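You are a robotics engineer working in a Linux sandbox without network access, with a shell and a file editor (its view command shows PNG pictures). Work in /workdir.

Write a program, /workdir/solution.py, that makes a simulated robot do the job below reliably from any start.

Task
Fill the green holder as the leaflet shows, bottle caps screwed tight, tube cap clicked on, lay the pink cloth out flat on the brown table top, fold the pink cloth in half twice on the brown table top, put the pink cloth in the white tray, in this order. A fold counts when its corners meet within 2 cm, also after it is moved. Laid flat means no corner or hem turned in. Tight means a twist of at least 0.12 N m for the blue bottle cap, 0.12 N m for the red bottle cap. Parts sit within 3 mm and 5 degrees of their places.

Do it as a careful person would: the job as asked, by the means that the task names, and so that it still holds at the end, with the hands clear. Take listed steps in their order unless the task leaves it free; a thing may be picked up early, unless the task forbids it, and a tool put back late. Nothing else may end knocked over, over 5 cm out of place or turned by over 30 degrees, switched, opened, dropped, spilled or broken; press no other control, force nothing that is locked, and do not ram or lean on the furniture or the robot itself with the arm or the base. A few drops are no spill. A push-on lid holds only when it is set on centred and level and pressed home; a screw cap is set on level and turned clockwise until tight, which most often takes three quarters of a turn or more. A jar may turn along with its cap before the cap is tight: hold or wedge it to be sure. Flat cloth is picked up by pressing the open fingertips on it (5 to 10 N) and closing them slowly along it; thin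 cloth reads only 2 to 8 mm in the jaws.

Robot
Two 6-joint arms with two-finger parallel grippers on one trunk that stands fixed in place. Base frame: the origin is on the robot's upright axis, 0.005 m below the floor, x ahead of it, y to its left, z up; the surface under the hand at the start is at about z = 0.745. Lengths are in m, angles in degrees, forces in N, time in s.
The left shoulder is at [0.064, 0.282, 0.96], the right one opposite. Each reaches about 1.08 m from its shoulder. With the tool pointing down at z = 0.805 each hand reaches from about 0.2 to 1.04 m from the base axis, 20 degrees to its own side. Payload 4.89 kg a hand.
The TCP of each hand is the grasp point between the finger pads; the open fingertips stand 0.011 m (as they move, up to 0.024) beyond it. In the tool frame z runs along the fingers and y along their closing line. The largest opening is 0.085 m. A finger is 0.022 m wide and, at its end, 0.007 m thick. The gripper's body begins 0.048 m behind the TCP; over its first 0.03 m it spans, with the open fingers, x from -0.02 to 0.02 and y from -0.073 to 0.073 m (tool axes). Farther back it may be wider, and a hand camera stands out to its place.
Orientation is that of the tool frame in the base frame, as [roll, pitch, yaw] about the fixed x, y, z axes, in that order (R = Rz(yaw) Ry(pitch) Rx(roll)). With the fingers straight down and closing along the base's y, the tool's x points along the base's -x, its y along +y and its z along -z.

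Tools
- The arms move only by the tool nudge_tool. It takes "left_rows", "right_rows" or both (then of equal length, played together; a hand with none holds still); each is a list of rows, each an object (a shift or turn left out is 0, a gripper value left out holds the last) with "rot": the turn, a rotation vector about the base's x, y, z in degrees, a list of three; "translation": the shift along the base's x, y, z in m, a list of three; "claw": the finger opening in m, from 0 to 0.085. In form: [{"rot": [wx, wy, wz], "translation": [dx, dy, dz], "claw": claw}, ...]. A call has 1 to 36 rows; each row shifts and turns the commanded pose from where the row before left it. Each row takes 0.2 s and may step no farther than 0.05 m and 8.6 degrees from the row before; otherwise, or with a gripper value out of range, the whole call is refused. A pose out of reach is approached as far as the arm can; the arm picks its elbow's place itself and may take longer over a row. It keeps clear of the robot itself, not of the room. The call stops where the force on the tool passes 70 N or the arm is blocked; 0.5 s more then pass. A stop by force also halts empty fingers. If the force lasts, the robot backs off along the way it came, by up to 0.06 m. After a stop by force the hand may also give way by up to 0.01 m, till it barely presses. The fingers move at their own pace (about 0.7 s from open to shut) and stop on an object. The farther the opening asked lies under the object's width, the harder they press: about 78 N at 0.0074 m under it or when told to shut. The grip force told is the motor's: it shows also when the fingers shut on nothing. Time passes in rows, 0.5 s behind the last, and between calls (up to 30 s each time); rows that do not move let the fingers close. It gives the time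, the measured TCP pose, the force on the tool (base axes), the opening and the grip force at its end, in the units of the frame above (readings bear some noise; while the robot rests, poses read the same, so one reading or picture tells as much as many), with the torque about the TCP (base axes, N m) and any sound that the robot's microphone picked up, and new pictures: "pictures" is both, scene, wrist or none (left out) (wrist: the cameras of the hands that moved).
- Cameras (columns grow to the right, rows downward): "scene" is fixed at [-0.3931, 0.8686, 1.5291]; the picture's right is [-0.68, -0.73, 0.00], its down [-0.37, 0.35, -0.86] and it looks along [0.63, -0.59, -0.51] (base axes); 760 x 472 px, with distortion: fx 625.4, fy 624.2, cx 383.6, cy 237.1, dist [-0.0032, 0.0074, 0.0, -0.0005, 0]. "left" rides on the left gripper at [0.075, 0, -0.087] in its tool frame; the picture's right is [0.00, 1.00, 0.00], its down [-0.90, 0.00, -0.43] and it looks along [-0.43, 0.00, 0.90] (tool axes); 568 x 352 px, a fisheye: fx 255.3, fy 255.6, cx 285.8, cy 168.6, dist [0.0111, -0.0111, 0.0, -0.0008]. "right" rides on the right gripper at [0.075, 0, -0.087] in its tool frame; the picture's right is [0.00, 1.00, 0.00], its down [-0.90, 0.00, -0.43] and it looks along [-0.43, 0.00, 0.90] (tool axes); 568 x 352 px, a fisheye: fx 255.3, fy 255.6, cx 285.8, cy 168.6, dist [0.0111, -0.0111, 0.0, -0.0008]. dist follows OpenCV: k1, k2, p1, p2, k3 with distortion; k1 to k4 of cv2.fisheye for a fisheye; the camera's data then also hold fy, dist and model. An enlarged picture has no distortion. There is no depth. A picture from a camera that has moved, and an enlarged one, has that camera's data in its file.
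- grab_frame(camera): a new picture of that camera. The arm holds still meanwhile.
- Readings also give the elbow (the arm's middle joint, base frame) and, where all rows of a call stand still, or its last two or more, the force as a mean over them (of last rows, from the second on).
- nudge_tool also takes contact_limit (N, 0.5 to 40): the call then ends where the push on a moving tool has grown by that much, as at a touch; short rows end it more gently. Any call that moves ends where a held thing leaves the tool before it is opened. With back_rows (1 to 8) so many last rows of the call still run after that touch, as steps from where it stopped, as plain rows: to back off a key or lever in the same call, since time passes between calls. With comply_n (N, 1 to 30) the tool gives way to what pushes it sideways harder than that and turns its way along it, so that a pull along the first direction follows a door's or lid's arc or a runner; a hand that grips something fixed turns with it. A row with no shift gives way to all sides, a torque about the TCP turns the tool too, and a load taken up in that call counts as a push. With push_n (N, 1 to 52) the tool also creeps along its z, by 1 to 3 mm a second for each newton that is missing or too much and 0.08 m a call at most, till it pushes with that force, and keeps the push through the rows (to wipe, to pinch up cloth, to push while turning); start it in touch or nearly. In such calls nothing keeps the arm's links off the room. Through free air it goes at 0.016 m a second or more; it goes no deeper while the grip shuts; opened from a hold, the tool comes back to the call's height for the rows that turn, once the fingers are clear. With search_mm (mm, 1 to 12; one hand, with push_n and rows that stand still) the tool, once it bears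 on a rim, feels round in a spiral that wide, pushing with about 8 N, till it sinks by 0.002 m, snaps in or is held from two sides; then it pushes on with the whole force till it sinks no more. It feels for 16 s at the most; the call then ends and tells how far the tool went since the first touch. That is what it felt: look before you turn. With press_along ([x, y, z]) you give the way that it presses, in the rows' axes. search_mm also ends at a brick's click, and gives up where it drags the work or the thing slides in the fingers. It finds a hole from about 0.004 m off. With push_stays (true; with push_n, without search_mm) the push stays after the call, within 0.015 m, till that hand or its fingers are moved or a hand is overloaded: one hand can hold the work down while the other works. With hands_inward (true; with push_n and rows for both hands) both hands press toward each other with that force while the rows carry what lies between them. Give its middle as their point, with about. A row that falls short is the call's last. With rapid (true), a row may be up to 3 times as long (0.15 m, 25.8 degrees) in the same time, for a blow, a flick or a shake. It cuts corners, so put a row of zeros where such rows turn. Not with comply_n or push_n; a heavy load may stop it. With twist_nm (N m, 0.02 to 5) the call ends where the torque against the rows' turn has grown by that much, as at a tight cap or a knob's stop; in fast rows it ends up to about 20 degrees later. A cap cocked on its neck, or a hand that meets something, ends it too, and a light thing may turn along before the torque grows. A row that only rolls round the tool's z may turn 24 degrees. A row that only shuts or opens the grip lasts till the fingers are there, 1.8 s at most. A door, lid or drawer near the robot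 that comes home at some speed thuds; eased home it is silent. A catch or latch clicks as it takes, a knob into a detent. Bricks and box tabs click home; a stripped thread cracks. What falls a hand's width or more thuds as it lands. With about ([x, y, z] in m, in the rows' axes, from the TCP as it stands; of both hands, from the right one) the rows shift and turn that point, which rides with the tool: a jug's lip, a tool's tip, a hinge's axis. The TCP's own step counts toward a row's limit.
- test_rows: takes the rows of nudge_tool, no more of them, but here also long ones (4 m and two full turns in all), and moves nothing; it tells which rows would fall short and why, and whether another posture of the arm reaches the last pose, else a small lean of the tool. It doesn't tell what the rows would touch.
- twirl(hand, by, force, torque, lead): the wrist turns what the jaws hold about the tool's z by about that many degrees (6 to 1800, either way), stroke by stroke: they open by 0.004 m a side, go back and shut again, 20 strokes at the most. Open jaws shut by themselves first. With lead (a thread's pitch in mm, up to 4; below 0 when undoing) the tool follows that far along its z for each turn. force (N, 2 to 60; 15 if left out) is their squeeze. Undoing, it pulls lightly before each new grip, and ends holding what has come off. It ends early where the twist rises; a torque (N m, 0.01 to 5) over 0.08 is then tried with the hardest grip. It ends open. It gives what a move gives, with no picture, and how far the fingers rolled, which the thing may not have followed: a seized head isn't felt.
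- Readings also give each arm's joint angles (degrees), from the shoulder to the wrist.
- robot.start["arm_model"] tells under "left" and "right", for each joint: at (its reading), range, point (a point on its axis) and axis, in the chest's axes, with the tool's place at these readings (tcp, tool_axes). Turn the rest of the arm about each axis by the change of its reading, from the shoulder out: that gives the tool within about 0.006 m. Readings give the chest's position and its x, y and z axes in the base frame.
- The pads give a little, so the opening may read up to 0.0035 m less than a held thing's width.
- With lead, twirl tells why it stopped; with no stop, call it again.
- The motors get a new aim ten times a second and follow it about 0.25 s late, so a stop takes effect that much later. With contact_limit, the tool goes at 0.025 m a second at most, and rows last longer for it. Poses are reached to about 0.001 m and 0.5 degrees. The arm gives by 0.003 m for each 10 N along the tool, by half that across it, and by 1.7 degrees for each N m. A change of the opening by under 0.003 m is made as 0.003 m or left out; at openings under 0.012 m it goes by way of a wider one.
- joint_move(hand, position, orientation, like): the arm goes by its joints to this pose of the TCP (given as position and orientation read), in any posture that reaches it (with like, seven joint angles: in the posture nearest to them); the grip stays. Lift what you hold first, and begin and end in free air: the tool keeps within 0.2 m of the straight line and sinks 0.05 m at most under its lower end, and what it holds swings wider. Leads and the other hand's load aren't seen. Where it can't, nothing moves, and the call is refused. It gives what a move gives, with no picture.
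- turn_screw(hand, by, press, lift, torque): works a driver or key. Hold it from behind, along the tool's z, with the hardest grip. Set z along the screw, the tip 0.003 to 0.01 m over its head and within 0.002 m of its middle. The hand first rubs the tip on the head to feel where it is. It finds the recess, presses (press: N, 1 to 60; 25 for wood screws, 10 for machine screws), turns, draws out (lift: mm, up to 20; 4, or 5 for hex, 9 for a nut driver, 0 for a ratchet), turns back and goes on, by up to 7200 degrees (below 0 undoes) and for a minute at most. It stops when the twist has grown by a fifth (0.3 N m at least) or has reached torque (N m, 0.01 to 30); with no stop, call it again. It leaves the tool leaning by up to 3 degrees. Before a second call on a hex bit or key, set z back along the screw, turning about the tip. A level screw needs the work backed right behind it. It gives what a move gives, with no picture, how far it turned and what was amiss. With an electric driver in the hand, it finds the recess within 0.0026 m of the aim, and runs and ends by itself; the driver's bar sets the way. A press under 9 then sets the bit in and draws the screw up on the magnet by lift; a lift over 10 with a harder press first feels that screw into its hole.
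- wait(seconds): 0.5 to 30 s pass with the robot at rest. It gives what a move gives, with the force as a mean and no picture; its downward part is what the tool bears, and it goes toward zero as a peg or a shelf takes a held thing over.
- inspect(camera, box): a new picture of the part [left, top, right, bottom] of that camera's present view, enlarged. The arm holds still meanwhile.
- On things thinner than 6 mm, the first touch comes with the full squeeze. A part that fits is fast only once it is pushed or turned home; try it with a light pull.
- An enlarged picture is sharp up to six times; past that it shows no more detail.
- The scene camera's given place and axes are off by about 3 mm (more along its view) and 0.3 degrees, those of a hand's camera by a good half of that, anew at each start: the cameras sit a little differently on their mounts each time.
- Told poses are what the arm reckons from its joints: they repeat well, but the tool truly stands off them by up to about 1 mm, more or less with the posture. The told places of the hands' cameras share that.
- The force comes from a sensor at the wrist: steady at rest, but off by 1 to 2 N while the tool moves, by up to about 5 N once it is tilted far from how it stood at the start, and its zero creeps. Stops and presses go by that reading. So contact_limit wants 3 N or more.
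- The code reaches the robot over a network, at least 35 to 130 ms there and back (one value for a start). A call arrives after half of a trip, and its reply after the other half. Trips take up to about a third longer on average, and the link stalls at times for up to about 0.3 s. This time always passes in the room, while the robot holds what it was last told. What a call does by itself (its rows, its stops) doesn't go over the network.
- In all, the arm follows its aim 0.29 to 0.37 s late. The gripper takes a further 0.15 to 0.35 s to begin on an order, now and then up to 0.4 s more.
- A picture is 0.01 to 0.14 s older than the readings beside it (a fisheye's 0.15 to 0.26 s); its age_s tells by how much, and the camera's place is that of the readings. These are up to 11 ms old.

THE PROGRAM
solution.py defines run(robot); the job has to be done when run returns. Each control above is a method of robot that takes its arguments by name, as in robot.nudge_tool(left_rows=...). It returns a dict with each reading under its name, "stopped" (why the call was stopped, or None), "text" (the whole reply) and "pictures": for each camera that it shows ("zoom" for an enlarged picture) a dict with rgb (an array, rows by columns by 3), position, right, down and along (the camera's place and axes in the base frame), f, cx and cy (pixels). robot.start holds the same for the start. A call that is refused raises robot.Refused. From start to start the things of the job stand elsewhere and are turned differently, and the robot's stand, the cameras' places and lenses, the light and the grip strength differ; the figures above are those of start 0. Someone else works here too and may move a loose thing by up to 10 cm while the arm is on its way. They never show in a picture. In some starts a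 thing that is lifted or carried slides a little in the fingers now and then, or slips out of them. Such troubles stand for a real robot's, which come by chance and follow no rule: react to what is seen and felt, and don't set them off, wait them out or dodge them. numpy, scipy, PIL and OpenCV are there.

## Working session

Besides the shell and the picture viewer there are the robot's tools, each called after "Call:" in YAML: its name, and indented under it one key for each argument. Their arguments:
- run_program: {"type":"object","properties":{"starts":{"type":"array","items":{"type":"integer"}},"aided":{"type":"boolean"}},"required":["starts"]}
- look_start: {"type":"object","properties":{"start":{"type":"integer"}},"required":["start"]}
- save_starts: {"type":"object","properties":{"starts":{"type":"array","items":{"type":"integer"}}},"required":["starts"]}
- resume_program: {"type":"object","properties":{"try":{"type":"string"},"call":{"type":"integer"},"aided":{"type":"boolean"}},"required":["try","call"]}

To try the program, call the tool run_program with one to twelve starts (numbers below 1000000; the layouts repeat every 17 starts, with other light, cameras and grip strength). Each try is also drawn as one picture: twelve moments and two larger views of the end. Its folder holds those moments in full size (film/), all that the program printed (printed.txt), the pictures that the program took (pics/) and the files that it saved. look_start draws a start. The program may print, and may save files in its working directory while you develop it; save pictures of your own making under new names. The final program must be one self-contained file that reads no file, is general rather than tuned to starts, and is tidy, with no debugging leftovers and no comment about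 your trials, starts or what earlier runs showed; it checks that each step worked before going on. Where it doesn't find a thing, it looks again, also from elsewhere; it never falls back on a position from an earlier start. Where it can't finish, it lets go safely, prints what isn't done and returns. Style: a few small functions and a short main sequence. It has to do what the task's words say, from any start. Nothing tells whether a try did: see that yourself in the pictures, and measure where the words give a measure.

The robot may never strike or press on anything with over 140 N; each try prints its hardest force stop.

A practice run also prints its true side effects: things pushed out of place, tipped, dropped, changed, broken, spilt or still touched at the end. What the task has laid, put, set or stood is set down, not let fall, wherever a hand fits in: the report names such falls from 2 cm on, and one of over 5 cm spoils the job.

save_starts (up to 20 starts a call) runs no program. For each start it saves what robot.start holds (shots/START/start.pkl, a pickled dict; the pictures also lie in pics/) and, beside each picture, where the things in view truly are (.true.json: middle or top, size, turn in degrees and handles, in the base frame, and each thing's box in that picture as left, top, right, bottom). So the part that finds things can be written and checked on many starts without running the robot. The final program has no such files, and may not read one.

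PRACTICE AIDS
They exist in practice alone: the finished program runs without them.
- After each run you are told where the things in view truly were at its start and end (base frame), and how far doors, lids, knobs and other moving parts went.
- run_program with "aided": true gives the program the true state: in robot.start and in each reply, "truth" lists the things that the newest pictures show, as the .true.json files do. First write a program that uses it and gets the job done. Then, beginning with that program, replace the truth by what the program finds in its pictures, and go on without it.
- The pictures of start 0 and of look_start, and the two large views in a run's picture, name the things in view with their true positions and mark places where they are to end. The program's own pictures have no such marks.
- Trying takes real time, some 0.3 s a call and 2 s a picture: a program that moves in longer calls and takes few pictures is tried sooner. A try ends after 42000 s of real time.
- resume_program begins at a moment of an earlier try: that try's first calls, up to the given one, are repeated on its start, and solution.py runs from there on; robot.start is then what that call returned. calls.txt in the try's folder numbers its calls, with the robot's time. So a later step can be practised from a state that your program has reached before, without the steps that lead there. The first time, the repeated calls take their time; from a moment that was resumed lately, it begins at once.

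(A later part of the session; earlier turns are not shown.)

```bash
cd /workdir && cat src/50_kit.py
```

```text
# ---------------------------------------------------------------- filling the holder

HAND = "left"
CAPS = {"blue cap": "cleaner bottle", "red cap": "anti-static bottle", "tube cap": "tube"}
SCREW_CAPS = ("blue cap", "red cap")
LEAFLET_ORDER = ("cleaner bottle", "anti-static bottle", "blue cap", "red cap", "brush", "tube", "tube cap", "block", "blower")
CAP_SEAT = 0.062
PITCH = 3.0
TIGHT = 0.2
OVERHEAD = 0.135
SURVEY = ((-0.17, 0.4), (-0.17, 0.12), (-0.33, 0.15), (-0.33, 0.42), (-0.2, 0.58), (-0.03, 0.5), (-0.03, 0.2), (-0.1, -0.05))


@dataclass
class Grip:
    """A way to take a thing: the tool in the thing's frame, the width held and the opening to come with."""
    tool: Pose
    width: float
    opening: float


def travel(rig, scene, goal, held=None, **options):
    """Up, across and down: the empty hand over everything, a held thing no higher than the way asks."""
    arm, start = rig.arm[HAND], rig.pose(HAND)
    points = hand_points(round(max(rig.width(HAND), options.get("claw", 0)), 2))
    if held:
        points = np.r_[points, (start.inv() @ held.pose)(held.points)]
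    for height in scene.z + np.arange(0.04 if held else OVERHEAD, 0.2, 0.015):
        up, over = (pose.shifted(Z * max(0, height - pose(points)[:, 2].min())) for pose in (start, goal))
        way = [arm.between(up, over, share) for share in np.linspace(0, 1, 21)]
        way = [pose.shifted(Z * max(0, height - pose(points)[:, 2].min())) for pose in way]
        if not held or min(scene.clearance(np.r_[pose(points), arm.wrist_points(pose)], held) for pose in way) > 0.01:
            break
    stopped = rig.follow({HAND: way + [goal]}, step=0.035 if held else 0.045, rest=2, **options)
    if held:
        held.pose = rig.pose(HAND) @ start.inv() @ held.pose
    if stopped:
        raise Trouble("the hand was stopped on its way: " + stopped)


def look_at(rig, scene, target, radius, height):
    travel(rig, scene, viewpoint(rig.arm[HAND], target, height), claw=OPEN)
    return picture(rig, HAND, ring(target, radius))


def feel(rig, scene, point, sides):
    """Touch down on a point with the closed fingertips; tells how much higher than that they met something."""
    poses = [hand_down(point + Z * (fingertip(0) + 0.027), heading(scene.holder.R[:, 0]) + side) for side in sides]
    arm, now = rig.arm[HAND], rig.pose(HAND)
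    travel(rig, scene, min(poses, key=lambda pose: abs(arm.roll(pose) - arm.roll(now))), claw=0)
    rig.shift(HAND, -Z * 0.035, step=0.002, contact_limit=4)
    return rig.pose(HAND).p[2] - fingertip(0) - point[2]


def glimpse_holder(rig):
    height = rig.pose(HAND).p[2] + 0.12
    for spot in ([0.68, 0.27], [0.78, 0.15], [0.6, 0.4], [0.6, 0.05], [0.8, 0.4]):
        target = np.r_[spot, 0.77]
        rig.move(HAND, viewpoint(rig.arm[HAND], target, height - target[2]), rest=2)
        holder = find_holder(picture(rig, HAND, ring(target, 0.3)), target[2])
        if holder:
            return holder
    raise Trouble("the green holder was not found")


def find_scene(rig):
    """Measure the holder, and with it the table, by sight and touch; the touch also sets the camera's depth right."""
    scene = Scene(glimpse_holder(rig))
    rig.arm["right"].table = scene.table
    park(rig, scene, "right")
    for spot in ((-0.27, 0.3), (-0.27, 0.1), (-0.2, 0.42)):
        look_at(rig, scene, scene.table([*spot, 0]), 0.1, 0.3)
        if calibrate(rig, HAND):
            break
    view = look_at(rig, scene, scene.holder.p, 0.15, 0.22)
    holder, share = fit_holder(view, scene.holder, (0.005, 0.005, 0.01, 0, 0, 2))
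    rise = feel(rig, Scene(holder), holder([-0.018, 0.003, 0]), (180,))
    if share < 0.5 or not -0.007 < rise < 0.01:
        raise Trouble("the green holder is not where it seemed to be")
    toward = view.tool(Z * fingertip(view.opening)) - view.camera.p
    rig.mount[HAND] = view.told.inv() @ view.camera.shifted(toward * rise / toward[2])
    rig.shift(HAND, Z * 0.12)
    return Scene(fit_holder(view, holder.shifted(Z * rise), (0.005, 0.005, 0, 0, 0, 1))[0])


def survey(rig, scene):
    """Look over the table from one place after another."""
    for spot in SURVEY:
        view = look_at(rig, scene, scene.table([*spot, 0]), 0.21, 0.36)
        scene.update(view)
        yield view


def see_close(rig, scene, thing):
    """See a thing and its neighbours from straight above; tells whether that bears out its place."""
    for _ in range(3):
        if not thing.pose:
            break
        middle, axis = thing.middle, thing.pose.R[:, 2]
        view = look_at(rig, scene, at_height(middle, scene.z), 0.14, 0.26)
        scene.update(view)
        if thing.trust < 0.6 or thing.shows(view, thing.pose, view.mask("pink") > thing.mask(view)) > 0.15:
            thing.pose, thing.trust = None, 0.0
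        elif norm(thing.middle - middle) < 0.03:
            if thing.name in CAPS and (thing.hollow(view) if thing.upright else thing.pose.R[:, 2] @ axis < -0.5):
                thing.pose = thing.pose @ Pose(Z * thing.height, turn(X, 180))
            return True
    return False


def seek_askew(rig, scene, thing, spot):
    """Look from two sides at a spot where a thing's colours show; gives its pose there and how well that fits."""
    views = [look_at(rig, scene, at_height(spot, scene.z) + scene.table.R @ (-0.02, y, 0), 0.14, 0.28) for y in (-0.06, 0.06)]
    hulls = [[hull for hull in scene.strays(view, thing) if norm(view.on_plane(middle_of(hull), spot[2])[0] - spot) < 0.05]
             for view in views]
    return thing.askew(views, [found[0] for found in hulls]) if all(hulls) else (None, 0.0)


def uncover(rig, scene, spot):
    """Lift the cloth's hem off a spot and lay it back on the heap."""
    cloth, scene.cloth = scene.cloth, scene.cloth[:0]
    inward = unit(at_height(cloth.mean(axis=0) - spot, 0))
    hem = at_height(min(cloth, key=lambda point: norm(point - spot - inward * 0.045)), scene.z + 0.002)
    points = [hem + inward * by + Z * up for by, up in ((0, 0), (0, 0.06), (0.08, 0.06), (0.1, 0.035))]
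    options = (courses(rig, scene, [{HAND: (point, heading(inward) + spin)} for point in points]) for spin in (0, 45, 135, 90))
    ways = next(filter(None, options), None)
    pinch(rig, scene, ways, {HAND: inward})
    draw(rig, ways, slice(1, None), step=0.015)
    rig.grip([HAND], PINCH)


def seek(rig, scene, thing, views):
    """Find a thing that does not rest on the bare table: it lies on its neck or on something else, or under the cloth."""
    if thing.name in CAPS:
        neck = goals_of(scene, thing)[0].shifted(Z * 0.004)
        view = look_at(rig, scene, neck.p, 0.1, 0.22)
        if thing.shows(view, neck, thing.mask(view)) > 0.75:
            thing.pose, thing.trust = neck, 0.0
            return
    strays = sorted(((hull, view) for view in views for hull in scene.strays(view, thing)), key=lambda s: -cv2.contourArea(s[0]))
    spots = [view.on_plane(middle_of(hull), scene.z + 0.02)[0] for hull, view in strays]
    spots = [spot for n, spot in enumerate(spots) if all(norm(spot - other) > 0.04 for other in spots[:n])][:3]
    by_cloth = lambda spot: norm(scene.cloth - spot).min(initial=1) < 0.025
    for spot in spots:
        pose, overlap = seek_askew(rig, scene, thing, spot)
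        if overlap > (0.8 if by_cloth(spot) else 0.62):
            thing.pose, thing.trust = pose, 0.0
            return
    if len(scene.cloth):
        uncover(rig, scene, next(filter(by_cloth, spots), scene.cloth[np.argmax(scene.cloth[:, 1])]))
    raise Trouble(f"the {thing.name} was not found")


def locate(rig, scene, thing):
    """Make sure where a thing is: where it was seen last, or else anywhere on the table."""
    views, looks = [], survey(rig, scene)
    while not see_close(rig, scene, thing):
        if len(views) == len(SURVEY):
            return seek(rig, scene, thing, views)
        views.append(next(looks))


def grips(thing, holds, depth):
    """Ways to take a thing where it is, with level jaws across its axis and the fingertips off its support."""
    axis, support = thing.pose.R[:, 2], thing.pose(thing.corners)[:, 2].min()
    if abs(axis[2]) > 0.7:
        closings = [thing.pose.R @ level(spin) for spin in range(0, 360, 15 if thing.round else 90)]
    else:
        closings = [side * np.cross(axis, Z) for side in (1, -1)]
    heights, *sizes = np.array(thing.bodies[0]).T[:3] / 1000
    for closing, hold, lean in itertools.product(closings, holds, (0, 15, -15, 30, -30, 45, -45, 60)):
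        closing, half = unit(at_height(closing, 0)), np.array([np.interp(hold, heights, size) for size in sizes])
        shares = X[:2] if thing.round else abs(closing @ thing.pose.R)[:2]
        width = 2 * half[shares.argmax()]
        tool = hand_down(thing.pose(Z * hold), heading(closing) + 90, lean)
        tool = tool.shifted(tool.R[:, 2] * (depth - fingertip(width)))
        tool = tool.shifted(Z * max(0, support + 0.002 - tool(np.concatenate(pads(round(width, 3))))[:, 2].min()))
        for room in (0.018, 0.01):
            yield Grip(thing.pose.inv() @ tool, width, 2 * thing.half @ shares + room)


def backed_off(tool, thing):
    """The tool drawn back along its z till the fingertips are clear of the thing's top."""
    local = (tool.inv() @ thing.pose)(thing.corners)
    between = local[abs(local[:, 0]) < 0.025, 2].min(initial=0.01)
    return tool.shifted(tool.R[:, 2] * (between - 0.034))


def room_for(rig, scene, thing, tool, opening):
    """The clearance of hand and wrist at a pose and on their way there; negative if it is out of reach."""
    arm, way = rig.arm[HAND], [tool.shifted(-tool.R[:, 2] * back) for back in (0, 0.025, 0.05)]
    points = lambda pose: np.r_[pose(hand_points(round(opening, 3))), arm.wrist_points(pose)]
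    if not all(map(arm.reaches, way + [way[-1].shifted(Z * 0.04)])) or points(tool)[:, 2].min() < scene.z + 0.001:
        return -1.0
    return min(scene.clearance(points(pose), thing) for pose in way)


def plan(rig, scene, thing, ways, goals):
    """The grip and goal pose that leave the hand most room and least lean; None if it fits nowhere."""
    rated = {}

    def rate(tool, opening):
        key = (*tool.p.round(3), *tool.R.round(2).ravel(), round(opening, 3))
        if key not in rated:
            room = room_for(rig, scene, thing, tool, opening)
            lean = np.degrees(np.arccos(np.clip(-tool.R[2, 2], -1, 1)))
            rated[key] = (min(room, 0.008) - lean * 1e-4 - lean ** 2 * 4e-6 - abs(rig.arm[HAND].roll(tool)) * 1e-5
                          if room > 0.001 else -np.inf)
        return rated[key]

    options = [(rate(thing.pose @ grip.tool, grip.opening) + (grip.opening - 1.6 * grip.width) / 3, grip)
               for grip in ways if any(goal.R[2] @ grip.tool.R[:, 2] < -0.2 for goal in goals)]
    best, chosen = -np.inf, None
    for taking, grip in sorted(options, key=lambda option: -option[0]):
        for goal in goals if taking + 0.008 > best else ():
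            score = taking + rate(goal @ grip.tool, grip.width + 0.008)
            if score > best:
                best, chosen = score, (grip, goal)
    return chosen


def near_view(rig, *clouds):
    points = np.concatenate(clouds)
    return picture(rig, HAND, points + unit(points - points.mean(axis=0)) * 0.012)


def pick(rig, scene, thing, grip):
    """Hover, check that the thing is still there, and take it."""
    travel(rig, scene, backed_off(thing.pose @ grip.tool, thing), claw=grip.opening)
    view = near_view(rig, thing.pose(thing.corners))
    pose, share = thing.fit(view, thing.pose, (0.002, 0.002, 0, 0, 0, 2), scene.covered(view, scene.known(but=thing)))
    if share < 0.4 and thing.shows(view, thing.pose, view.mask("brown")) > 0.25:
        raise Trouble(f"the {thing.name} is no longer where it was")
    thing.pose = pose = pose if share >= 0.4 and view.camera.R[2, 2] < -0.65 else thing.pose
    rig.follow({HAND: [backed_off(pose @ grip.tool, thing)]})
    if rig.follow({HAND: [pose @ grip.tool]}, step=0.005, contact_limit=5):
        raise Trouble(f"the fingers met something at the {thing.name}")
    rig.grip([HAND], grip.width - thing.give)
    if not holding(rig, thing, grip):
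        raise Trouble(f"the {thing.name} is not in the jaws")
    tool = rig.pose(HAND)
    thing.pose = pose.shifted(tool.R[:, 1] * ((tool.p - pose(Z * thing.hold)) @ tool.R[:, 1]))


def holding(rig, thing, grip):
    return abs(rig.width(HAND) - grip.width) < thing.give + 0.0005 and rig.reading[HAND + "_grip_force"] > 4


def move_held(rig, thing, *stops, **options):
    """Bring a held thing straight through poses, and keep track of it."""
    held = rig.pose(HAND).inv() @ thing.pose
    way = [a.toward(b, share) for a, b in zip((thing.pose,) + stops, stops) for share in (0.25, 0.5, 0.75, 1)]
    stopped = rig.follow({HAND: [pose @ held.inv() for pose in way]}, **options)
    thing.pose = rig.pose(HAND) @ held
    return stopped


def carry(rig, scene, thing, goal):
    travel(rig, scene, goal @ thing.pose.inv() @ rig.pose(HAND), thing)


def let_go(rig, thing, grip):
    rig.grip([HAND], grip.width + 0.008)
    rig.follow({HAND: [backed_off(rig.pose(HAND), thing)]}, step=0.012, rest=2)


def set_down(rig, scene, thing, grip, place):
    carry(rig, scene, thing, place.shifted(Z * 0.02))
    move_held(rig, thing, place.shifted(-Z * 0.005), step=0.003, contact_limit=4)
    let_go(rig, thing, grip)
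    thing.pose = place


def goals_of(scene, thing):
    """The poses in which a thing is home: a box either way round, a round thing turned any way."""
    if thing.name in CAPS:
        home = Pose(scene.things[CAPS[thing.name]].pose(Z * CAP_SEAT), scene.holder.R)
    else:
        home = scene.holder @ Pose([0, POCKETS[thing.name][0] / 1000, -POCKET_DEPTH], turn(Z, -90))
    spins = range(0, 360, 15 if thing.round else 180)
    return [home @ Pose(R=turn(Z, spin)) for spin in spins]


def free_spot(scene, thing):
    """The roomiest spot of the table near a thing."""
    spots = [scene.table([x, y, 0]) for x in np.arange(-0.26, -0.13, 0.02) for y in np.arange(0.1, 0.52, 0.02)]
    room = lambda spot: scene.clearance(np.array([spot + Z * 0.01]), thing)
    return max(spots, key=lambda spot: min(room(spot), 0.08) - 0.05 * norm(spot - thing.pose.p))


def plan_aside(rig, scene, thing):
    """A grip and a place at a free spot: upright if that can be done and the thing stands well, else lying crosswise."""
    holds, spot = np.linspace(0.15, 0.85, 4) * thing.bodies[0][-1][0] / 1000, free_spot(scene, thing)
    upright = [Pose(spot, turn(Z, yaw)) for yaw in range(0, 360, 30) if thing.height < 8 * thing.half[0]]
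    lying = [thing.resting(turn(Z, yaw) @ turn(X, 90) @ turn(Z, spin)).shifted(spot)
             for yaw in (0, 180) for spin in range(0, 360, 15 if thing.round else 90)]
    options = (plan(rig, scene, thing, grips(thing, holds, depth), goals) for goals in (upright, lying) for depth in (0.01, 0.004))
    return next(filter(None, options), None)


def drag_free(rig, scene, thing):
    """Set the shut fingertips on a thing that has no room for a grip, and draw it away from its neighbours."""
    spot, points = free_spot(scene, thing), thing.pose(thing.points)
    gain = lambda way: sum(scene.clearance(points + way * by, thing) for by in (0.015, 0.04)) - 0.3 * norm(thing.middle + way * 0.04 - spot)
    way = max((scene.table.R @ level(angle) for angle in range(0, 360, 45)), key=gain)
    top = at_height(thing.middle, thing.pose(thing.coloured)[:, 2].max())
    for back, lean, side in itertools.product((0.006, 0.003, 0, -0.003), (0, 15, -15, 30, -30, 45, -45), (90, 270, 0, 180)):
        tool = hand_down(top - way * back, heading(way) + side, lean)
        tool = tool.shifted(-tool.R @ (-0.009 * np.sign(lean), 0, fingertip(0)))
        if room_for(rig, scene, thing, tool, 0) > 0.001:
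            travel(rig, scene, tool.shifted(Z * 0.02), claw=0)
            rig.shift(HAND, -Z * 0.025, step=0.003, contact_limit=3)
            rig.shift(HAND, way * 0.04, step=0.002, push_n=3, press_along=[0, 0, -1])
            return


def line_up(rig, scene, thing, goal):
    """Hold the thing over its pocket, and correct the goal by the holder as the hand sees it from there."""
    carry(rig, scene, thing, goal.shifted(Z * (POCKET_DEPTH + 0.011)))
    view = near_view(rig, thing.pose(thing.corners), ring(at_height(goal.p, scene.holder.p[2]), 0.05))
    seen, share = fit_holder(view, scene.holder, (0.002, 0.002, 0, 0, 0, 0), scene.covered(view, scene.known()))
    return goal.shifted(seen.p - scene.holder.p) if share > 0.4 and view.tool.R[2, 2] < -0.8 else goal


def corner_first(rig, scene, thing, goal):
    """Dip the foot's corner into the pocket, bring it up against the walls and stand the thing up there."""
    lead, mouth = scene.holder.R @ unit([-1, -1, 0]), goal.shifted(Z * POCKET_DEPTH)
    tipped = lambda aside, up, degrees: mouth.varied(np.r_[lead * aside + Z * up, np.cross(Z, lead) * np.radians(degrees)])
    move_held(rig, thing, tipped(-0.003, 0.011, 7), step=0.004, degrees=2)
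    if move_held(rig, thing, tipped(-0.003, -0.0005, 7), step=0.0015, contact_limit=4):
        mouth = mouth.shifted(Z * (thing.pose.p[2] - mouth.p[2] + 0.001))
    move_held(rig, thing, tipped(0.0015, -0.0005, 7), tipped(0.0015, -0.0025, 0), tipped(0, -0.004, 0), step=0.0015, degrees=1)


def lower_home(rig, thing, goal, slack):
    """Lower a held thing till it sits; feel for the opening if it lands on the rim."""
    move_held(rig, thing, goal.shifted(-Z * 0.003), step=0.002, contact_limit=6)
    if thing.pose.p[2] > goal.p[2] + slack:
        held = rig.pose(HAND).inv() @ thing.pose
        rig.rows({HAND: [{}] * 3}, push_n=10, search_mm=4, press_along=[0, 0, -1])
        thing.pose = rig.pose(HAND) @ held
    if thing.pose.p[2] > goal.p[2] + slack:
        raise Trouble(f"the {thing.name} does not go in")


def fasten(rig, scene, thing, grip):
    """Screw tight or click on what needs it, and let go; tells whether that worked and the top is at its height."""
    done = True
    if thing.name in SCREW_CAPS:
        done = "torque" in str(rig.call("twirl", hand=HAND, by=1200, force=15, torque=TIGHT, lead=PITCH)["stopped"])
    let_go(rig, thing, grip)
    rise = feel(rig, scene, thing.pose(Z * thing.height), (90, 270))
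    if thing.name == "tube cap" and abs(rise) < 0.005:
        rig.rows({HAND: [{}] * 12}, push_n=52, press_along=[0, 0, -1])
        rig.shift(HAND, Z * 0.06, step=0.02)
        return "snap" in rig.heard
    return done and abs(rise) < 0.003


def take_again(rig, scene, thing, grip, hold):
    """Take a badly seated thing where it was let go; a screw cap is undone first."""
    travel(rig, scene, backed_off(hold, thing).shifted(Z * 0.02), claw=grip.opening)
    rig.follow({HAND: [hold]}, step=0.004, contact_limit=5)
    if thing.name in SCREW_CAPS:
        rig.call("twirl", hand=HAND, by=-1000, force=15, lead=-PITCH)
    rig.grip([HAND], grip.width - thing.give)
    thing.pose = rig.pose(HAND) @ grip.tool.inv()


def seat(rig, scene, thing, grip, goal):
    """Set a held thing in its pocket or on its neck, and make it fast."""
    if thing.name in CAPS:
        carry(rig, scene, thing, goal.shifted(Z * (scene.things[CAPS[thing.name]].height - CAP_SEAT + 0.008)))
    else:
        goal = line_up(rig, scene, thing, goal)
        corner_first(rig, scene, thing, goal)
    rig.heard = ""
    lower_home(rig, thing, goal, 0.012)
    if not holding(rig, thing, grip):
        raise Trouble(f"the {thing.name} has left the jaws")
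    thing.pose, hold = goal, rig.pose(HAND)
    thing.home = fasten(rig, scene, thing, grip)
    if not thing.home:
        take_again(rig, scene, thing, grip, hold)
        raise Trouble(f"the {thing.name} did not sit right")


def install(rig, scene, thing):
    """Take a thing from the table and seat it; where no grip allows that, move it to a free spot instead."""
    locate(rig, scene, thing)
    ways = [grip for grip in grips(thing, [thing.hold], 0.01) if thing.name not in CAPS or grip.tool.R[2, 2] < -0.999]
    direct = thing.trust > 0 and plan(rig, scene, thing, ways, goals_of(scene, thing))
    grip, goal = direct or plan_aside(rig, scene, thing) or (None, None)
    if not grip:
        drag_free(rig, scene, thing)
        raise Trouble(f"the hand has no room to take the {thing.name}")
    pick(rig, scene, thing, grip)
    origin = thing.pose
    try:
        (seat if direct else set_down)(rig, scene, thing, grip, goal)
    except Trouble:
        if holding(rig, thing, grip):
            set_down(rig, scene, thing, grip, origin)
        raise


def fill_holder(rig, scene):
    for number, _ in enumerate(survey(rig, scene)):
        if number > 0 and len(scene.known()) == len(scene.things):
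            break
    for name in LEAFLET_ORDER:
        thing = scene.things[name]
        for _ in range(12):
            try:
                install(rig, scene, thing)
            except Trouble as trouble:
                print("Trying again:", trouble)
                rig.shift(HAND, Z * 0.04, claw=rig.width(HAND) + 0.006)
            if thing.home:
                break
        else:
            raise Trouble(f"the {name} is not in its place")
```

```bash
cd /workdir && cat src/60_cloth.py src/70_spread.py
```

```text
# ---------------------------------------------------------------- the cloth's outline

SIDE = 0.3


@dataclass
class Corner:
    """A pointed place of the outline, with the straight stretches that leave it."""
    p: np.ndarray
    inward: np.ndarray
    angle: float = 90.0
    blunt: float = 0.0
    runs: tuple = ()
    index: int = 0

    @property
    def flaw(self):
        return abs(self.angle - 85) / 12 + self.blunt / 0.006 + sum(20 / len(run) for run in self.runs)


class Outline:
    """The cloth's edge as seen from above: anticlockwise points a millimetre apart."""

    def __init__(self, points):
        if np.sum(np.cross(points, np.roll(points, -1, axis=0))[:, 2]) < 0:
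            points = points[::-1]
        loop = ndimage.gaussian_filter1d(points, 1.0, axis=0, mode="wrap")
        loop = np.r_[loop, loop[:1]]
        run = np.r_[0, np.cumsum(norm(np.diff(loop, axis=0)))]
        self.points = np.stack([np.interp(np.arange(0, run[-1], 0.001), run, axis) for axis in loop.T], axis=1)
        moments = cv2.moments(np.float32(self.points[:, :2] * 1000))
        self.open = moments["m00"] * 1e-6 / SIDE ** 2
        self.centre = np.r_[np.array([moments["m10"], moments["m01"]]) / moments["m00"] / 1000, points[0, 2]]
        self.corners = self.find_corners()

    def box(self, table):
        """The frame and the two side lengths of the tightest rectangle round it, turned least from the table's."""
        middle, _, angle = cv2.minAreaRect(np.float32(self.points[:, :2]))
        frame = Pose(at_height(middle, table.p[2]), turn(Z, wrap(angle - heading(table.R[:, 0]), 90)) @ table.R)
        return frame, np.ptp(frame.inv()(self.points), axis=0)[:2]

    def tips(self, table):
        """The four outermost points, as [near, far] pairs for the left and for the right hand."""
        local = self.box(table)[0].inv()(self.points)
        return {hand: np.array([at_height(self.points[np.argmax(local @ (x, y, 0))], table.p[2]) for x in (-1, 1)])
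                for hand, y in zip(HANDS, (1, -1))}

    def missing(self, *tips):
        """How much of a square corner's point is missing at the bluntest of some tips."""
        ways = [unit(at_height(tip - self.centre, 0)) for tip in tips]
        ends = [self.points[(self.points - tip) @ way > -0.015] @ np.cross(Z, way) for tip, way in zip(tips, ways)]
        return max(0, max(map(np.ptp, ends)) / 2 - 0.015)

    def find_corners(self):
        ahead, behind = (unit(np.roll(self.points, n, axis=0) - self.points) for n in (-14, 14))
        bend = 180 - np.degrees(np.arctan2(np.cross(ahead, behind)[:, 2], np.sum(ahead * behind, axis=1))) % 360
        peaks = np.flatnonzero((bend > 40) & (bend == ndimage.maximum_filter1d(bend, 21, mode="wrap")))
        return sorted((self.corner_at(index) for index in peaks), key=lambda corner: corner.flaw)

    def corner_at(self, index):
        legs = [self.points[(index + way * np.arange(320)) % len(self.points)] for way in (1, -1)]
        ways = [unit(leg[18:26].mean(axis=0) - leg[4:12].mean(axis=0)) for leg in legs]
        feet = [leg[4:26].mean(axis=0) for leg in legs]
        along = np.linalg.lstsq(np.c_[ways[0], -ways[1]], feet[1] - feet[0], rcond=None)[0]
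        blunt = norm(self.points - feet[0] - along[0] * ways[0]).min()
        point = feet[0] + along[0] * ways[0] if blunt < 0.004 else self.points[index]
        angle = np.degrees(np.arccos(np.clip(ways[0] @ ways[1], -1, 1)))
        return Corner(point, unit(ways[0] + ways[1]), angle, blunt, tuple(straight_part(leg) for leg in legs), index)

    def whole_edges(self):
        """Pairs of square corners, anticlockwise, with a straight side of the cloth between them; the best first."""
        found = []
        for a, b in itertools.permutations([corner for corner in self.corners if 55 < corner.angle < 112], 2):
            side = np.roll(self.points, -a.index, axis=0)[:(b.index - a.index) % len(self.points)]
            bow, short = norm(np.cross(side - a.p, unit(b.p - a.p))).max(), SIDE - norm(b.p - a.p)
            if bow < 0.025 and -0.02 < short < 0.04:
                found.append((a.flaw + b.flaw + max(short, 0) / 0.015 + bow / 0.01, a, b))
        return [pair for _, *pair in sorted(found, key=lambda each: each[0])]


def straight_part(leg):
    """The start of a stretch of outline, up to its first kink or clear bend."""
    index = np.arange(16, len(leg) - 10)
    before, after = unit(leg[index] - leg[index - 10]), unit(leg[index + 10] - leg[index])
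    overall = unit(leg[index] - leg[0])
    ends = (np.sum(before * after, axis=1) < np.cos(np.radians(24))) | (np.sum(overall * after, axis=1) < np.cos(np.radians(32)))
    return leg[:index[ends.argmax()] + 5] if ends.any() else leg


def cloth_in(view, z):
    pink = cv2.morphologyEx(view.mask("pink").astype(np.uint8), cv2.MORPH_OPEN, np.ones((3, 3), np.uint8))
    found = outlines(pink, 400)
    if not found:
        raise Trouble("the pink cloth was not found")
    return Outline(view.on_plane(found[0], z + 0.002))


# ---------------------------------------------------------------- handling the cloth

FRONT = -0.35
LANE = -0.02
PINCH = 0.04
LAYER = 0.0007
INSET = 0.032
ROUNDS = 40
FLAT = 0.95
BLUNT = 0.007
HEM = 0.008
DIAGONAL = SIDE * 2 ** 0.5
# Ways of the fingertips in the table's frame, as (x, y, z) or (x, z).
TRAILING = ((-0.21, 0.07, 0.43), (-0.205, -0.04, 0.345), (-0.18, -0.35, 0.04))
OVER_EDGE = ((-0.25, 0.31), (FRONT - 0.05, 0.3), (FRONT - 0.04, 0.05), (-0.2, 0.035))
TOWARD_ROBOT = ((-0.12, 0.32), (0.0, 0.31), (-0.02, 0.25), (-0.26, 0.04), (FRONT + 0.04, 0.004))


def at_least(pose, z):
    return pose.shifted(Z * max(0, z - pose.p[2]))


def apart(poses, by, up):
    """The hands' poses, lifted and drawn away from each other."""
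    middle = np.mean([pose.p for pose in poses.values()], axis=0)
    return {hand: pose.shifted(unit(at_height(pose.p - middle, 0)) * by + Z * up) for hand, pose in poses.items()}


def park(rig, scene, *hands):
    aside = {"left": 0.36, "right": -0.36}
    clear = apart({hand: at_least(rig.pose(hand), scene.z + 0.17) for hand in HANDS}, 0.06, 0)
    rig.move_both({hand: (clear[hand], hand_down(scene.table([-0.33, aside[hand], 0.25]), 180)) for hand in hands})


def look_down(rig, scene, hand, target, height, radius):
    rig.move(hand, at_least(rig.pose(hand), scene.z + 0.12), viewpoint(rig.arm[hand], target, height), claw=OPEN, rest=1)
    return picture(rig, hand, ring(target, radius))


def see_cloth(rig, scene, hand="left", whole=True, at=(-0.16, LANE)):
    """The cloth's outline from above; from higher up if it does not show."""
    view = look_down(rig, scene, hand, scene.table([*at, 0]), 0.38, 0.25)
    with contextlib.suppress(Trouble):
        outline = cloth_in(view, scene.z)
        if not whole or view.holds(view.pixels(outline.points)).all():
            return outline
    return cloth_in(look_down(rig, scene, hand, scene.table([*at, 0]), 0.5, 0.45), scene.z)


def stance(rig, scene, hand, point, side):
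    """The most upright pose with the fingertips at a point and the camera to a side, and what it costs."""
    for lean in (0, 10, -10, 20, -20, 30, -30, 40, -40):
        pose = hand_down(point, side, lean)
        pose = pose.shifted(0.009 * abs(np.sin(np.radians(lean))) * Z - pose.R[:, 2] * fingertip(0))
        if rig.arm[hand].reaches(pose) and all(scene.clearance(pose(hand_points(each))) > 0.005 for each in (PINCH, 0)):
            return pose, abs(lean) + abs(rig.arm[hand].roll(pose)) / 20
    return None, np.inf


def courses(rig, scene, marks):
    """Poses for the hands through marks {hand: (fingertip point, heading of the pinched ridge)}; None if there are none."""
    options = {hand: [] for hand in marks[0]}
    for hand, flip in itertools.product(options, (0, 180)):
        poses, costs = zip(*(stance(rig, scene, hand, mark[hand][0], mark[hand][1] + flip) for mark in marks))
        if np.isfinite(sum(costs)):
            rolls = [rig.arm[hand].roll(pose) for pose in (rig.pose(hand),) * holds_cloth(rig, hand) + poses]
            options[hand] += [(np.mean(costs), poses)] * bool(np.all(abs(np.diff(rolls)) < 160))
    for choice in sorted(itertools.product(*options.values()), key=lambda choice: sum(cost for cost, _ in choice)):
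        ways = {hand: poses for hand, (_, poses) in zip(options, choice)}
        if gets_through(rig, scene, ways):
            return ways
    return None


def approach(rig, scene, ways):
    """The stops by which the empty hands come to hover where their ways begin: they line up before they close in."""
    poses = {hand: way[0] for hand, way in ways.items()}
    return {hand: (rig.pose(hand),) * 4 if holds_cloth(rig, hand) else
            (at_least(rig.pose(hand), scene.z + 0.12), rig.arm[hand].within_reach(wide), pose.shifted(Z * 0.08), pose.shifted(Z * 0.03))
            for (hand, pose), wide in zip(poses.items(), apart(poses, max(0, 0.11 - spacing(poses) / 2), 0.13).values())}


def spacing(poses):
    return norm(np.ptp([pose.p for pose in poses.values()], axis=0))


def gets_through(rig, scene, ways):
    return rig.can_move({hand: (*stops, *ways[hand]) for hand, stops in approach(rig, scene, ways).items()})


def holds_cloth(rig, *hands):
    return all(LAYER < rig.width(hand) < 0.014 for hand in hands)


def touch_down(rig, scene, ways, opening):
    """Bring the empty hands down to where their ways begin; tells which hands these are."""
    if not ways:
        raise Trouble("the hands cannot get at the cloth")
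    poses = {hand: way[0] for hand, way in ways.items() if not holds_cloth(rig, hand)}
    if rig.move_both({hand: stops for hand, stops in approach(rig, scene, ways).items() if hand in poses}, claw=opening):
        raise Trouble("the hands were stopped on their way to the cloth")
    rig.follow({hand: [pose.shifted(Z * 0.001)] for hand, pose in poses.items()}, step=0.005, contact_limit=8)
    return list(poses)


def squeeze(rig, hands):
    """Ease and shut again those jaws that have stalled short of their full force."""
    for _ in range(3):
        weak = [hand for hand in hands if rig.reading[hand + "_grip_force"] < 0.7 * rig.strength]
        if weak:
            rig.rows({hand: [{"claw": max(0.0035, rig.width(hand) + 0.001)}, {"claw": 0.0}] for hand in weak})


def pinch(rig, scene, ways, inward=None):
    """Press the open fingertips on the cloth, shut them along it and lift it a little; a hand that misses goes inward."""
    for _ in range(3 if inward else 1):
        hands = touch_down(rig, scene, ways, PINCH)
        closing = [{}] * 3 + [{"claw": PINCH * share} for share in (3 / 4, 2 / 4, 1 / 4, 0)] + [{}] * 3
        rig.rows({hand: closing for hand in hands}, push_n=7)
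        squeeze(rig, hands)
        rig.follow({hand: [rig.pose(hand).shifted(Z * 0.015)] for hand in hands}, step=0.01, claw=0)
        thin = [hand for hand in hands if rig.width(hand) < 2 * LAYER]
        if not thin:
            return
        rig.grip(thin, PINCH)
        ways = inward and {hand: [way[0].shifted(inward[hand] * 0.01), *way[1:]] for hand, way in ways.items()}
    raise Trouble("the cloth was not caught")


def draw(rig, ways, part=slice(None), **options):
    """Take the pinched cloth along a part of the ways."""
    stopped = rig.move_both({hand: way[part] for hand, way in ways.items()}, **options)
    if not holds_cloth(rig, *ways):
        raise Trouble("the cloth has slipped out")
    if stopped and "contact_limit" not in options:
        raise Trouble("the hands were stopped: " + stopped)


def smooth_off(rig, scene, *hands):
    """Open the fingers while they press on the cloth, so that they spread the pinched ridge again."""
    rig.rows({hand: [{}] * 2 + [{"claw": (PINCH + 0.005) * share} for share in (1 / 3, 2 / 3, 1)] for hand in hands}, push_n=5)
    rig.follow({hand: [at_least(rig.pose(hand), scene.z + 0.09)] for hand in hands}, step=0.02)


def put_down(rig, scene):
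    """Trail what a hand still holds of the cloth onto the free part of the table, and take the hands away."""
    for last, hand in enumerate(sorted(HANDS, key=lambda hand: holds_cloth(rig, hand))):
        if last and holds_cloth(rig, hand):
            way = [hand_down(scene.table(place), 180) for place in ((-0.21, 0.14, 0.36), (-0.19, -0.17, 0.045))]
            rig.move(hand, at_least(rig.pose(hand), scene.z + 0.15), *way, step=0.03)
        rig.grip([hand], PINCH)
        park(rig, scene, hand)


def abreast(scene, x, y, z, span, ridges, yaw=0.0):
    """A mark for both hands side by side, at a place in the table's frame."""
    frame = scene.table @ Pose([x, y, z], turn(Z, yaw))
    return {hand: (frame(Y * sign * span / 2), heading(frame.R[:, 0]) - sign * ridges) for hand, sign in zip(HANDS, (1, -1))}


def laying_marks(scene, grasp, ridges, places, span, y):
    """From a grasp up to the first place with the cloth slack, and then through all places with the hands a span apart."""
    left, right = (scene.table.inv()(grasp[hand][0]) for hand in HANDS)
    slack, (x, z) = min(norm(left - right), span) - 0.035, places[0]
    halfway = abreast(scene, *((left + right)[:2] / 4 + (x / 2, y / 2)), 0.17, slack, ridges, wrap(heading(left - right) - 90) / 2)
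    return [grasp, halfway, abreast(scene, x, y, z, slack, ridges)] + [abreast(scene, x, y, z, span, ridges) for x, z in places]


def lay_out(rig, scene, grasp, ridges, places, span, y=LANE):
    """Lift the cloth by two points, pull it taut between them and draw it through places onto the table."""
    for twists in sorted(itertools.product(*([0] if holds_cloth(rig, hand) else [0, 30, -30, 60, -60] for hand in HANDS)), key=norm):
        twisted = {hand: (grasp[hand][0], grasp[hand][1] + twist) for hand, twist in zip(HANDS, twists)}
        ways = courses(rig, scene, laying_marks(scene, twisted, ridges, places, span, y))
        if ways:
            break
    pinch(rig, scene, ways, {hand: level(ridge) for hand, (_, ridge) in grasp.items()})
    draw(rig, ways, slice(1, 3))
    draw(rig, ways, slice(3, 4), step=0.004, contact_limit=4)
    short = {hand: rig.pose(hand).p - way[3].p + unit(way[2].p - way[3].p) * 0.001 for hand, way in ways.items()}
    draw(rig, {hand: [pose.shifted(short[hand]) for pose in way] for hand, way in ways.items()}, slice(4, None), step=0.03)


def at_corner(corner):
    return corner.p + corner.inward * INSET, heading(corner.inward)


def lay_by_edge(rig, scene, a, b):
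    """Lay the cloth out by the corners of one side: up over the table's edge, or toward the robot."""
    if unit(b.p - a.p) @ scene.table.R[:, 1] > -0.3:
        lay_out(rig, scene, {"left": at_corner(b), "right": at_corner(a)}, 135, OVER_EDGE + ((-0.045, 0.004),), SIDE - 0.015)
    else:
        lay_out(rig, scene, {"left": at_corner(a), "right": at_corner(b)}, 45, TOWARD_ROBOT, SIDE - 0.015)
    smooth_off(rig, scene, *HANDS)


def held_point(rig, scene):
    return rig.pose("right")(Z * fingertip(0)), heading(scene.table.R[:, 1])


def trail(rig, scene, corners):
    """Hang the cloth from the right hand by one of some corners and trail it sideways onto the table; gives its far tip."""
    park(rig, scene, "left")
    along, ways = heading(scene.table.R[:, 1]), None
    for corner in sorted(corners, key=lambda corner: scene.table.inv()(at_corner(corner)[0])[0] < FRONT + 0.015):
        point, ridge = at_corner(corner)
        marks = [(point, ridge), (at_height(point, scene.z + 0.15), along + wrap(ridge - along) / 2)]
        ways = courses(rig, scene, [{"right": mark} for mark in marks + [(scene.table(place), along) for place in TRAILING]])
        if ways:
            break
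    pinch(rig, scene, ways, ways and {"right": corner.inward})
    draw(rig, ways, slice(1, 3), rest=3)
    draw(rig, ways, slice(3, None), step=0.03)
    return max(see_cloth(rig, scene, whole=False).corners, key=lambda corner: norm(corner.p - held_point(rig, scene)[0]))


def trail_by_corner(rig, scene, corners):
    """Trail the cloth, again and again by the tip that hung lowest, till its length shows that a corner is held."""
    for _ in range(4):
        tip = trail(rig, scene, corners)
        if norm(tip.p - held_point(rig, scene)[0]) > 0.265:
            return tip
        put_down(rig, scene)
        corners = sorted(see_cloth(rig, scene).corners, key=lambda corner: -corner.p @ scene.table.R[:, 1])
    raise Trouble("no corner of the cloth was caught")


def shake_out(rig, scene, outline, skip):
    """Keep one corner in the right hand, and find the next one by way of a smooth triangle."""
    spots = outline.corners + [Corner(outline.centre - Y * INSET, Y)]
    run = max(trail_by_corner(rig, scene, np.roll(spots, -skip)).runs, key=len)
    point = run[min(len(run) - 15, 60)]
    inward = unit(at_height(held_point(rig, scene)[0] - point, 0))
    grasp = {"left": (point + inward * INSET, heading(inward)), "right": held_point(rig, scene)}
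    lay_out(rig, scene, grasp, 90, OVER_EDGE + ((-0.06, 0.035),), 0.38, LANE - 0.05)
    smooth_off(rig, scene, "left")
    held = held_point(rig, scene)
    misplaced = lambda corner: max(0.04, abs(norm(corner.p - held[0]) - (SIDE - INSET))) * 2 + corner.p @ scene.table.R[:, 0]
    corner = min(see_cloth(rig, scene, whole=False).corners, key=lambda corner: misplaced(corner) + 0.01 * corner.flaw)
    lay_out(rig, scene, {"left": at_corner(corner), "right": held}, 45, TOWARD_ROBOT, SIDE - 0.015)
    smooth_off(rig, scene, *HANDS)


def diagonals(tips):
    """Both diagonals as (left end, right end), the shorter one first."""
    return sorted(zip(tips["left"], tips["right"][::-1]), key=lambda ends: norm(ends[0] - ends[1]))


def stretch(rig, scene, outline, left, right):
    """Draw two opposite corners apart under the shut fingertips, which squares the cloth, and stroke their points flat."""
    outward = {"left": unit(left - right), "right": unit(right - left)}
    spots = {hand: end - outward[hand] * 0.024 for hand, end in zip(HANDS, (left, right))}
    touch_down(rig, scene, courses(rig, scene, [{hand: (spot, heading(spot - rig.arm[hand].base)) for hand, spot in spots.items()}]), 0)
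    each = (DIAGONAL + 0.004 - norm(left - right)) / 2
    rig.rows({hand: [{}] * 2 + [{"translation": (outward[hand] * each / 4).tolist()}] * 4 for hand in HANDS},
             push_n=5, press_along=[0, 0, -1])
    for hand, end in zip(HANDS, (left, right)):
        stroke = [Z * 0.003] + [outward[hand] * (0.018 + outline.missing(end)) / 3] * 3 + [Z * -0.003]
        rig.rows({hand: [{"translation": shift.tolist()} for shift in stroke]})
    rig.follow({hand: [at_least(rig.pose(hand), scene.z + 0.09)] for hand in HANDS}, step=0.02)


def spread_cloth(rig, scene):
    """Lay the cloth out till its whole square shows; a bent point is stroked out, and if that is no help all begins anew."""
    reached, bent, failed = 0.0, 0, 0
    for attempt in range(ROUNDS):
        park(rig, scene, "right")
        outline = see_cloth(rig, scene)
        edges = outline.whole_edges() if outline.open > min(reached + 0.05, 0.75) else []
        short, long = diagonals(outline.tips(scene.table))
        skew, missing = norm(np.subtract(*long)) - norm(np.subtract(*short)), outline.missing(*short, *long)
        square = len(edges) >= 4 and outline.open > 0.84 and missing < BLUNT
        if square and outline.open > FLAT - 0.001 * attempt and skew < 0.007 + 0.0002 * attempt:
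            square = all(norm(a.p - b.p) > SIDE - HEM for a, b in edges[:4])
            if square:
                return outline
        reached, bent = outline.open, bent + (outline.open > 0.75 and not square)
        try:
            if not edges or bent > 4 or failed > 1:
                reached, bent = 0.0, 0
                shake_out(rig, scene, outline, failed)
            elif square or (bent % 2 == 0 and outline.open > 0.84 and BLUNT <= missing < 0.02):
                stretch(rig, scene, outline, *(short if square or outline.missing(*short) >= BLUNT else long))
            else:
                lay_by_edge(rig, scene, *edges[failed % len(edges)])
            failed = 0
        except Trouble as trouble:
            print("Trying again:", trouble)
            put_down(rig, scene)
            failed += 1
    raise Trouble("the pink cloth does not lie flat")
```

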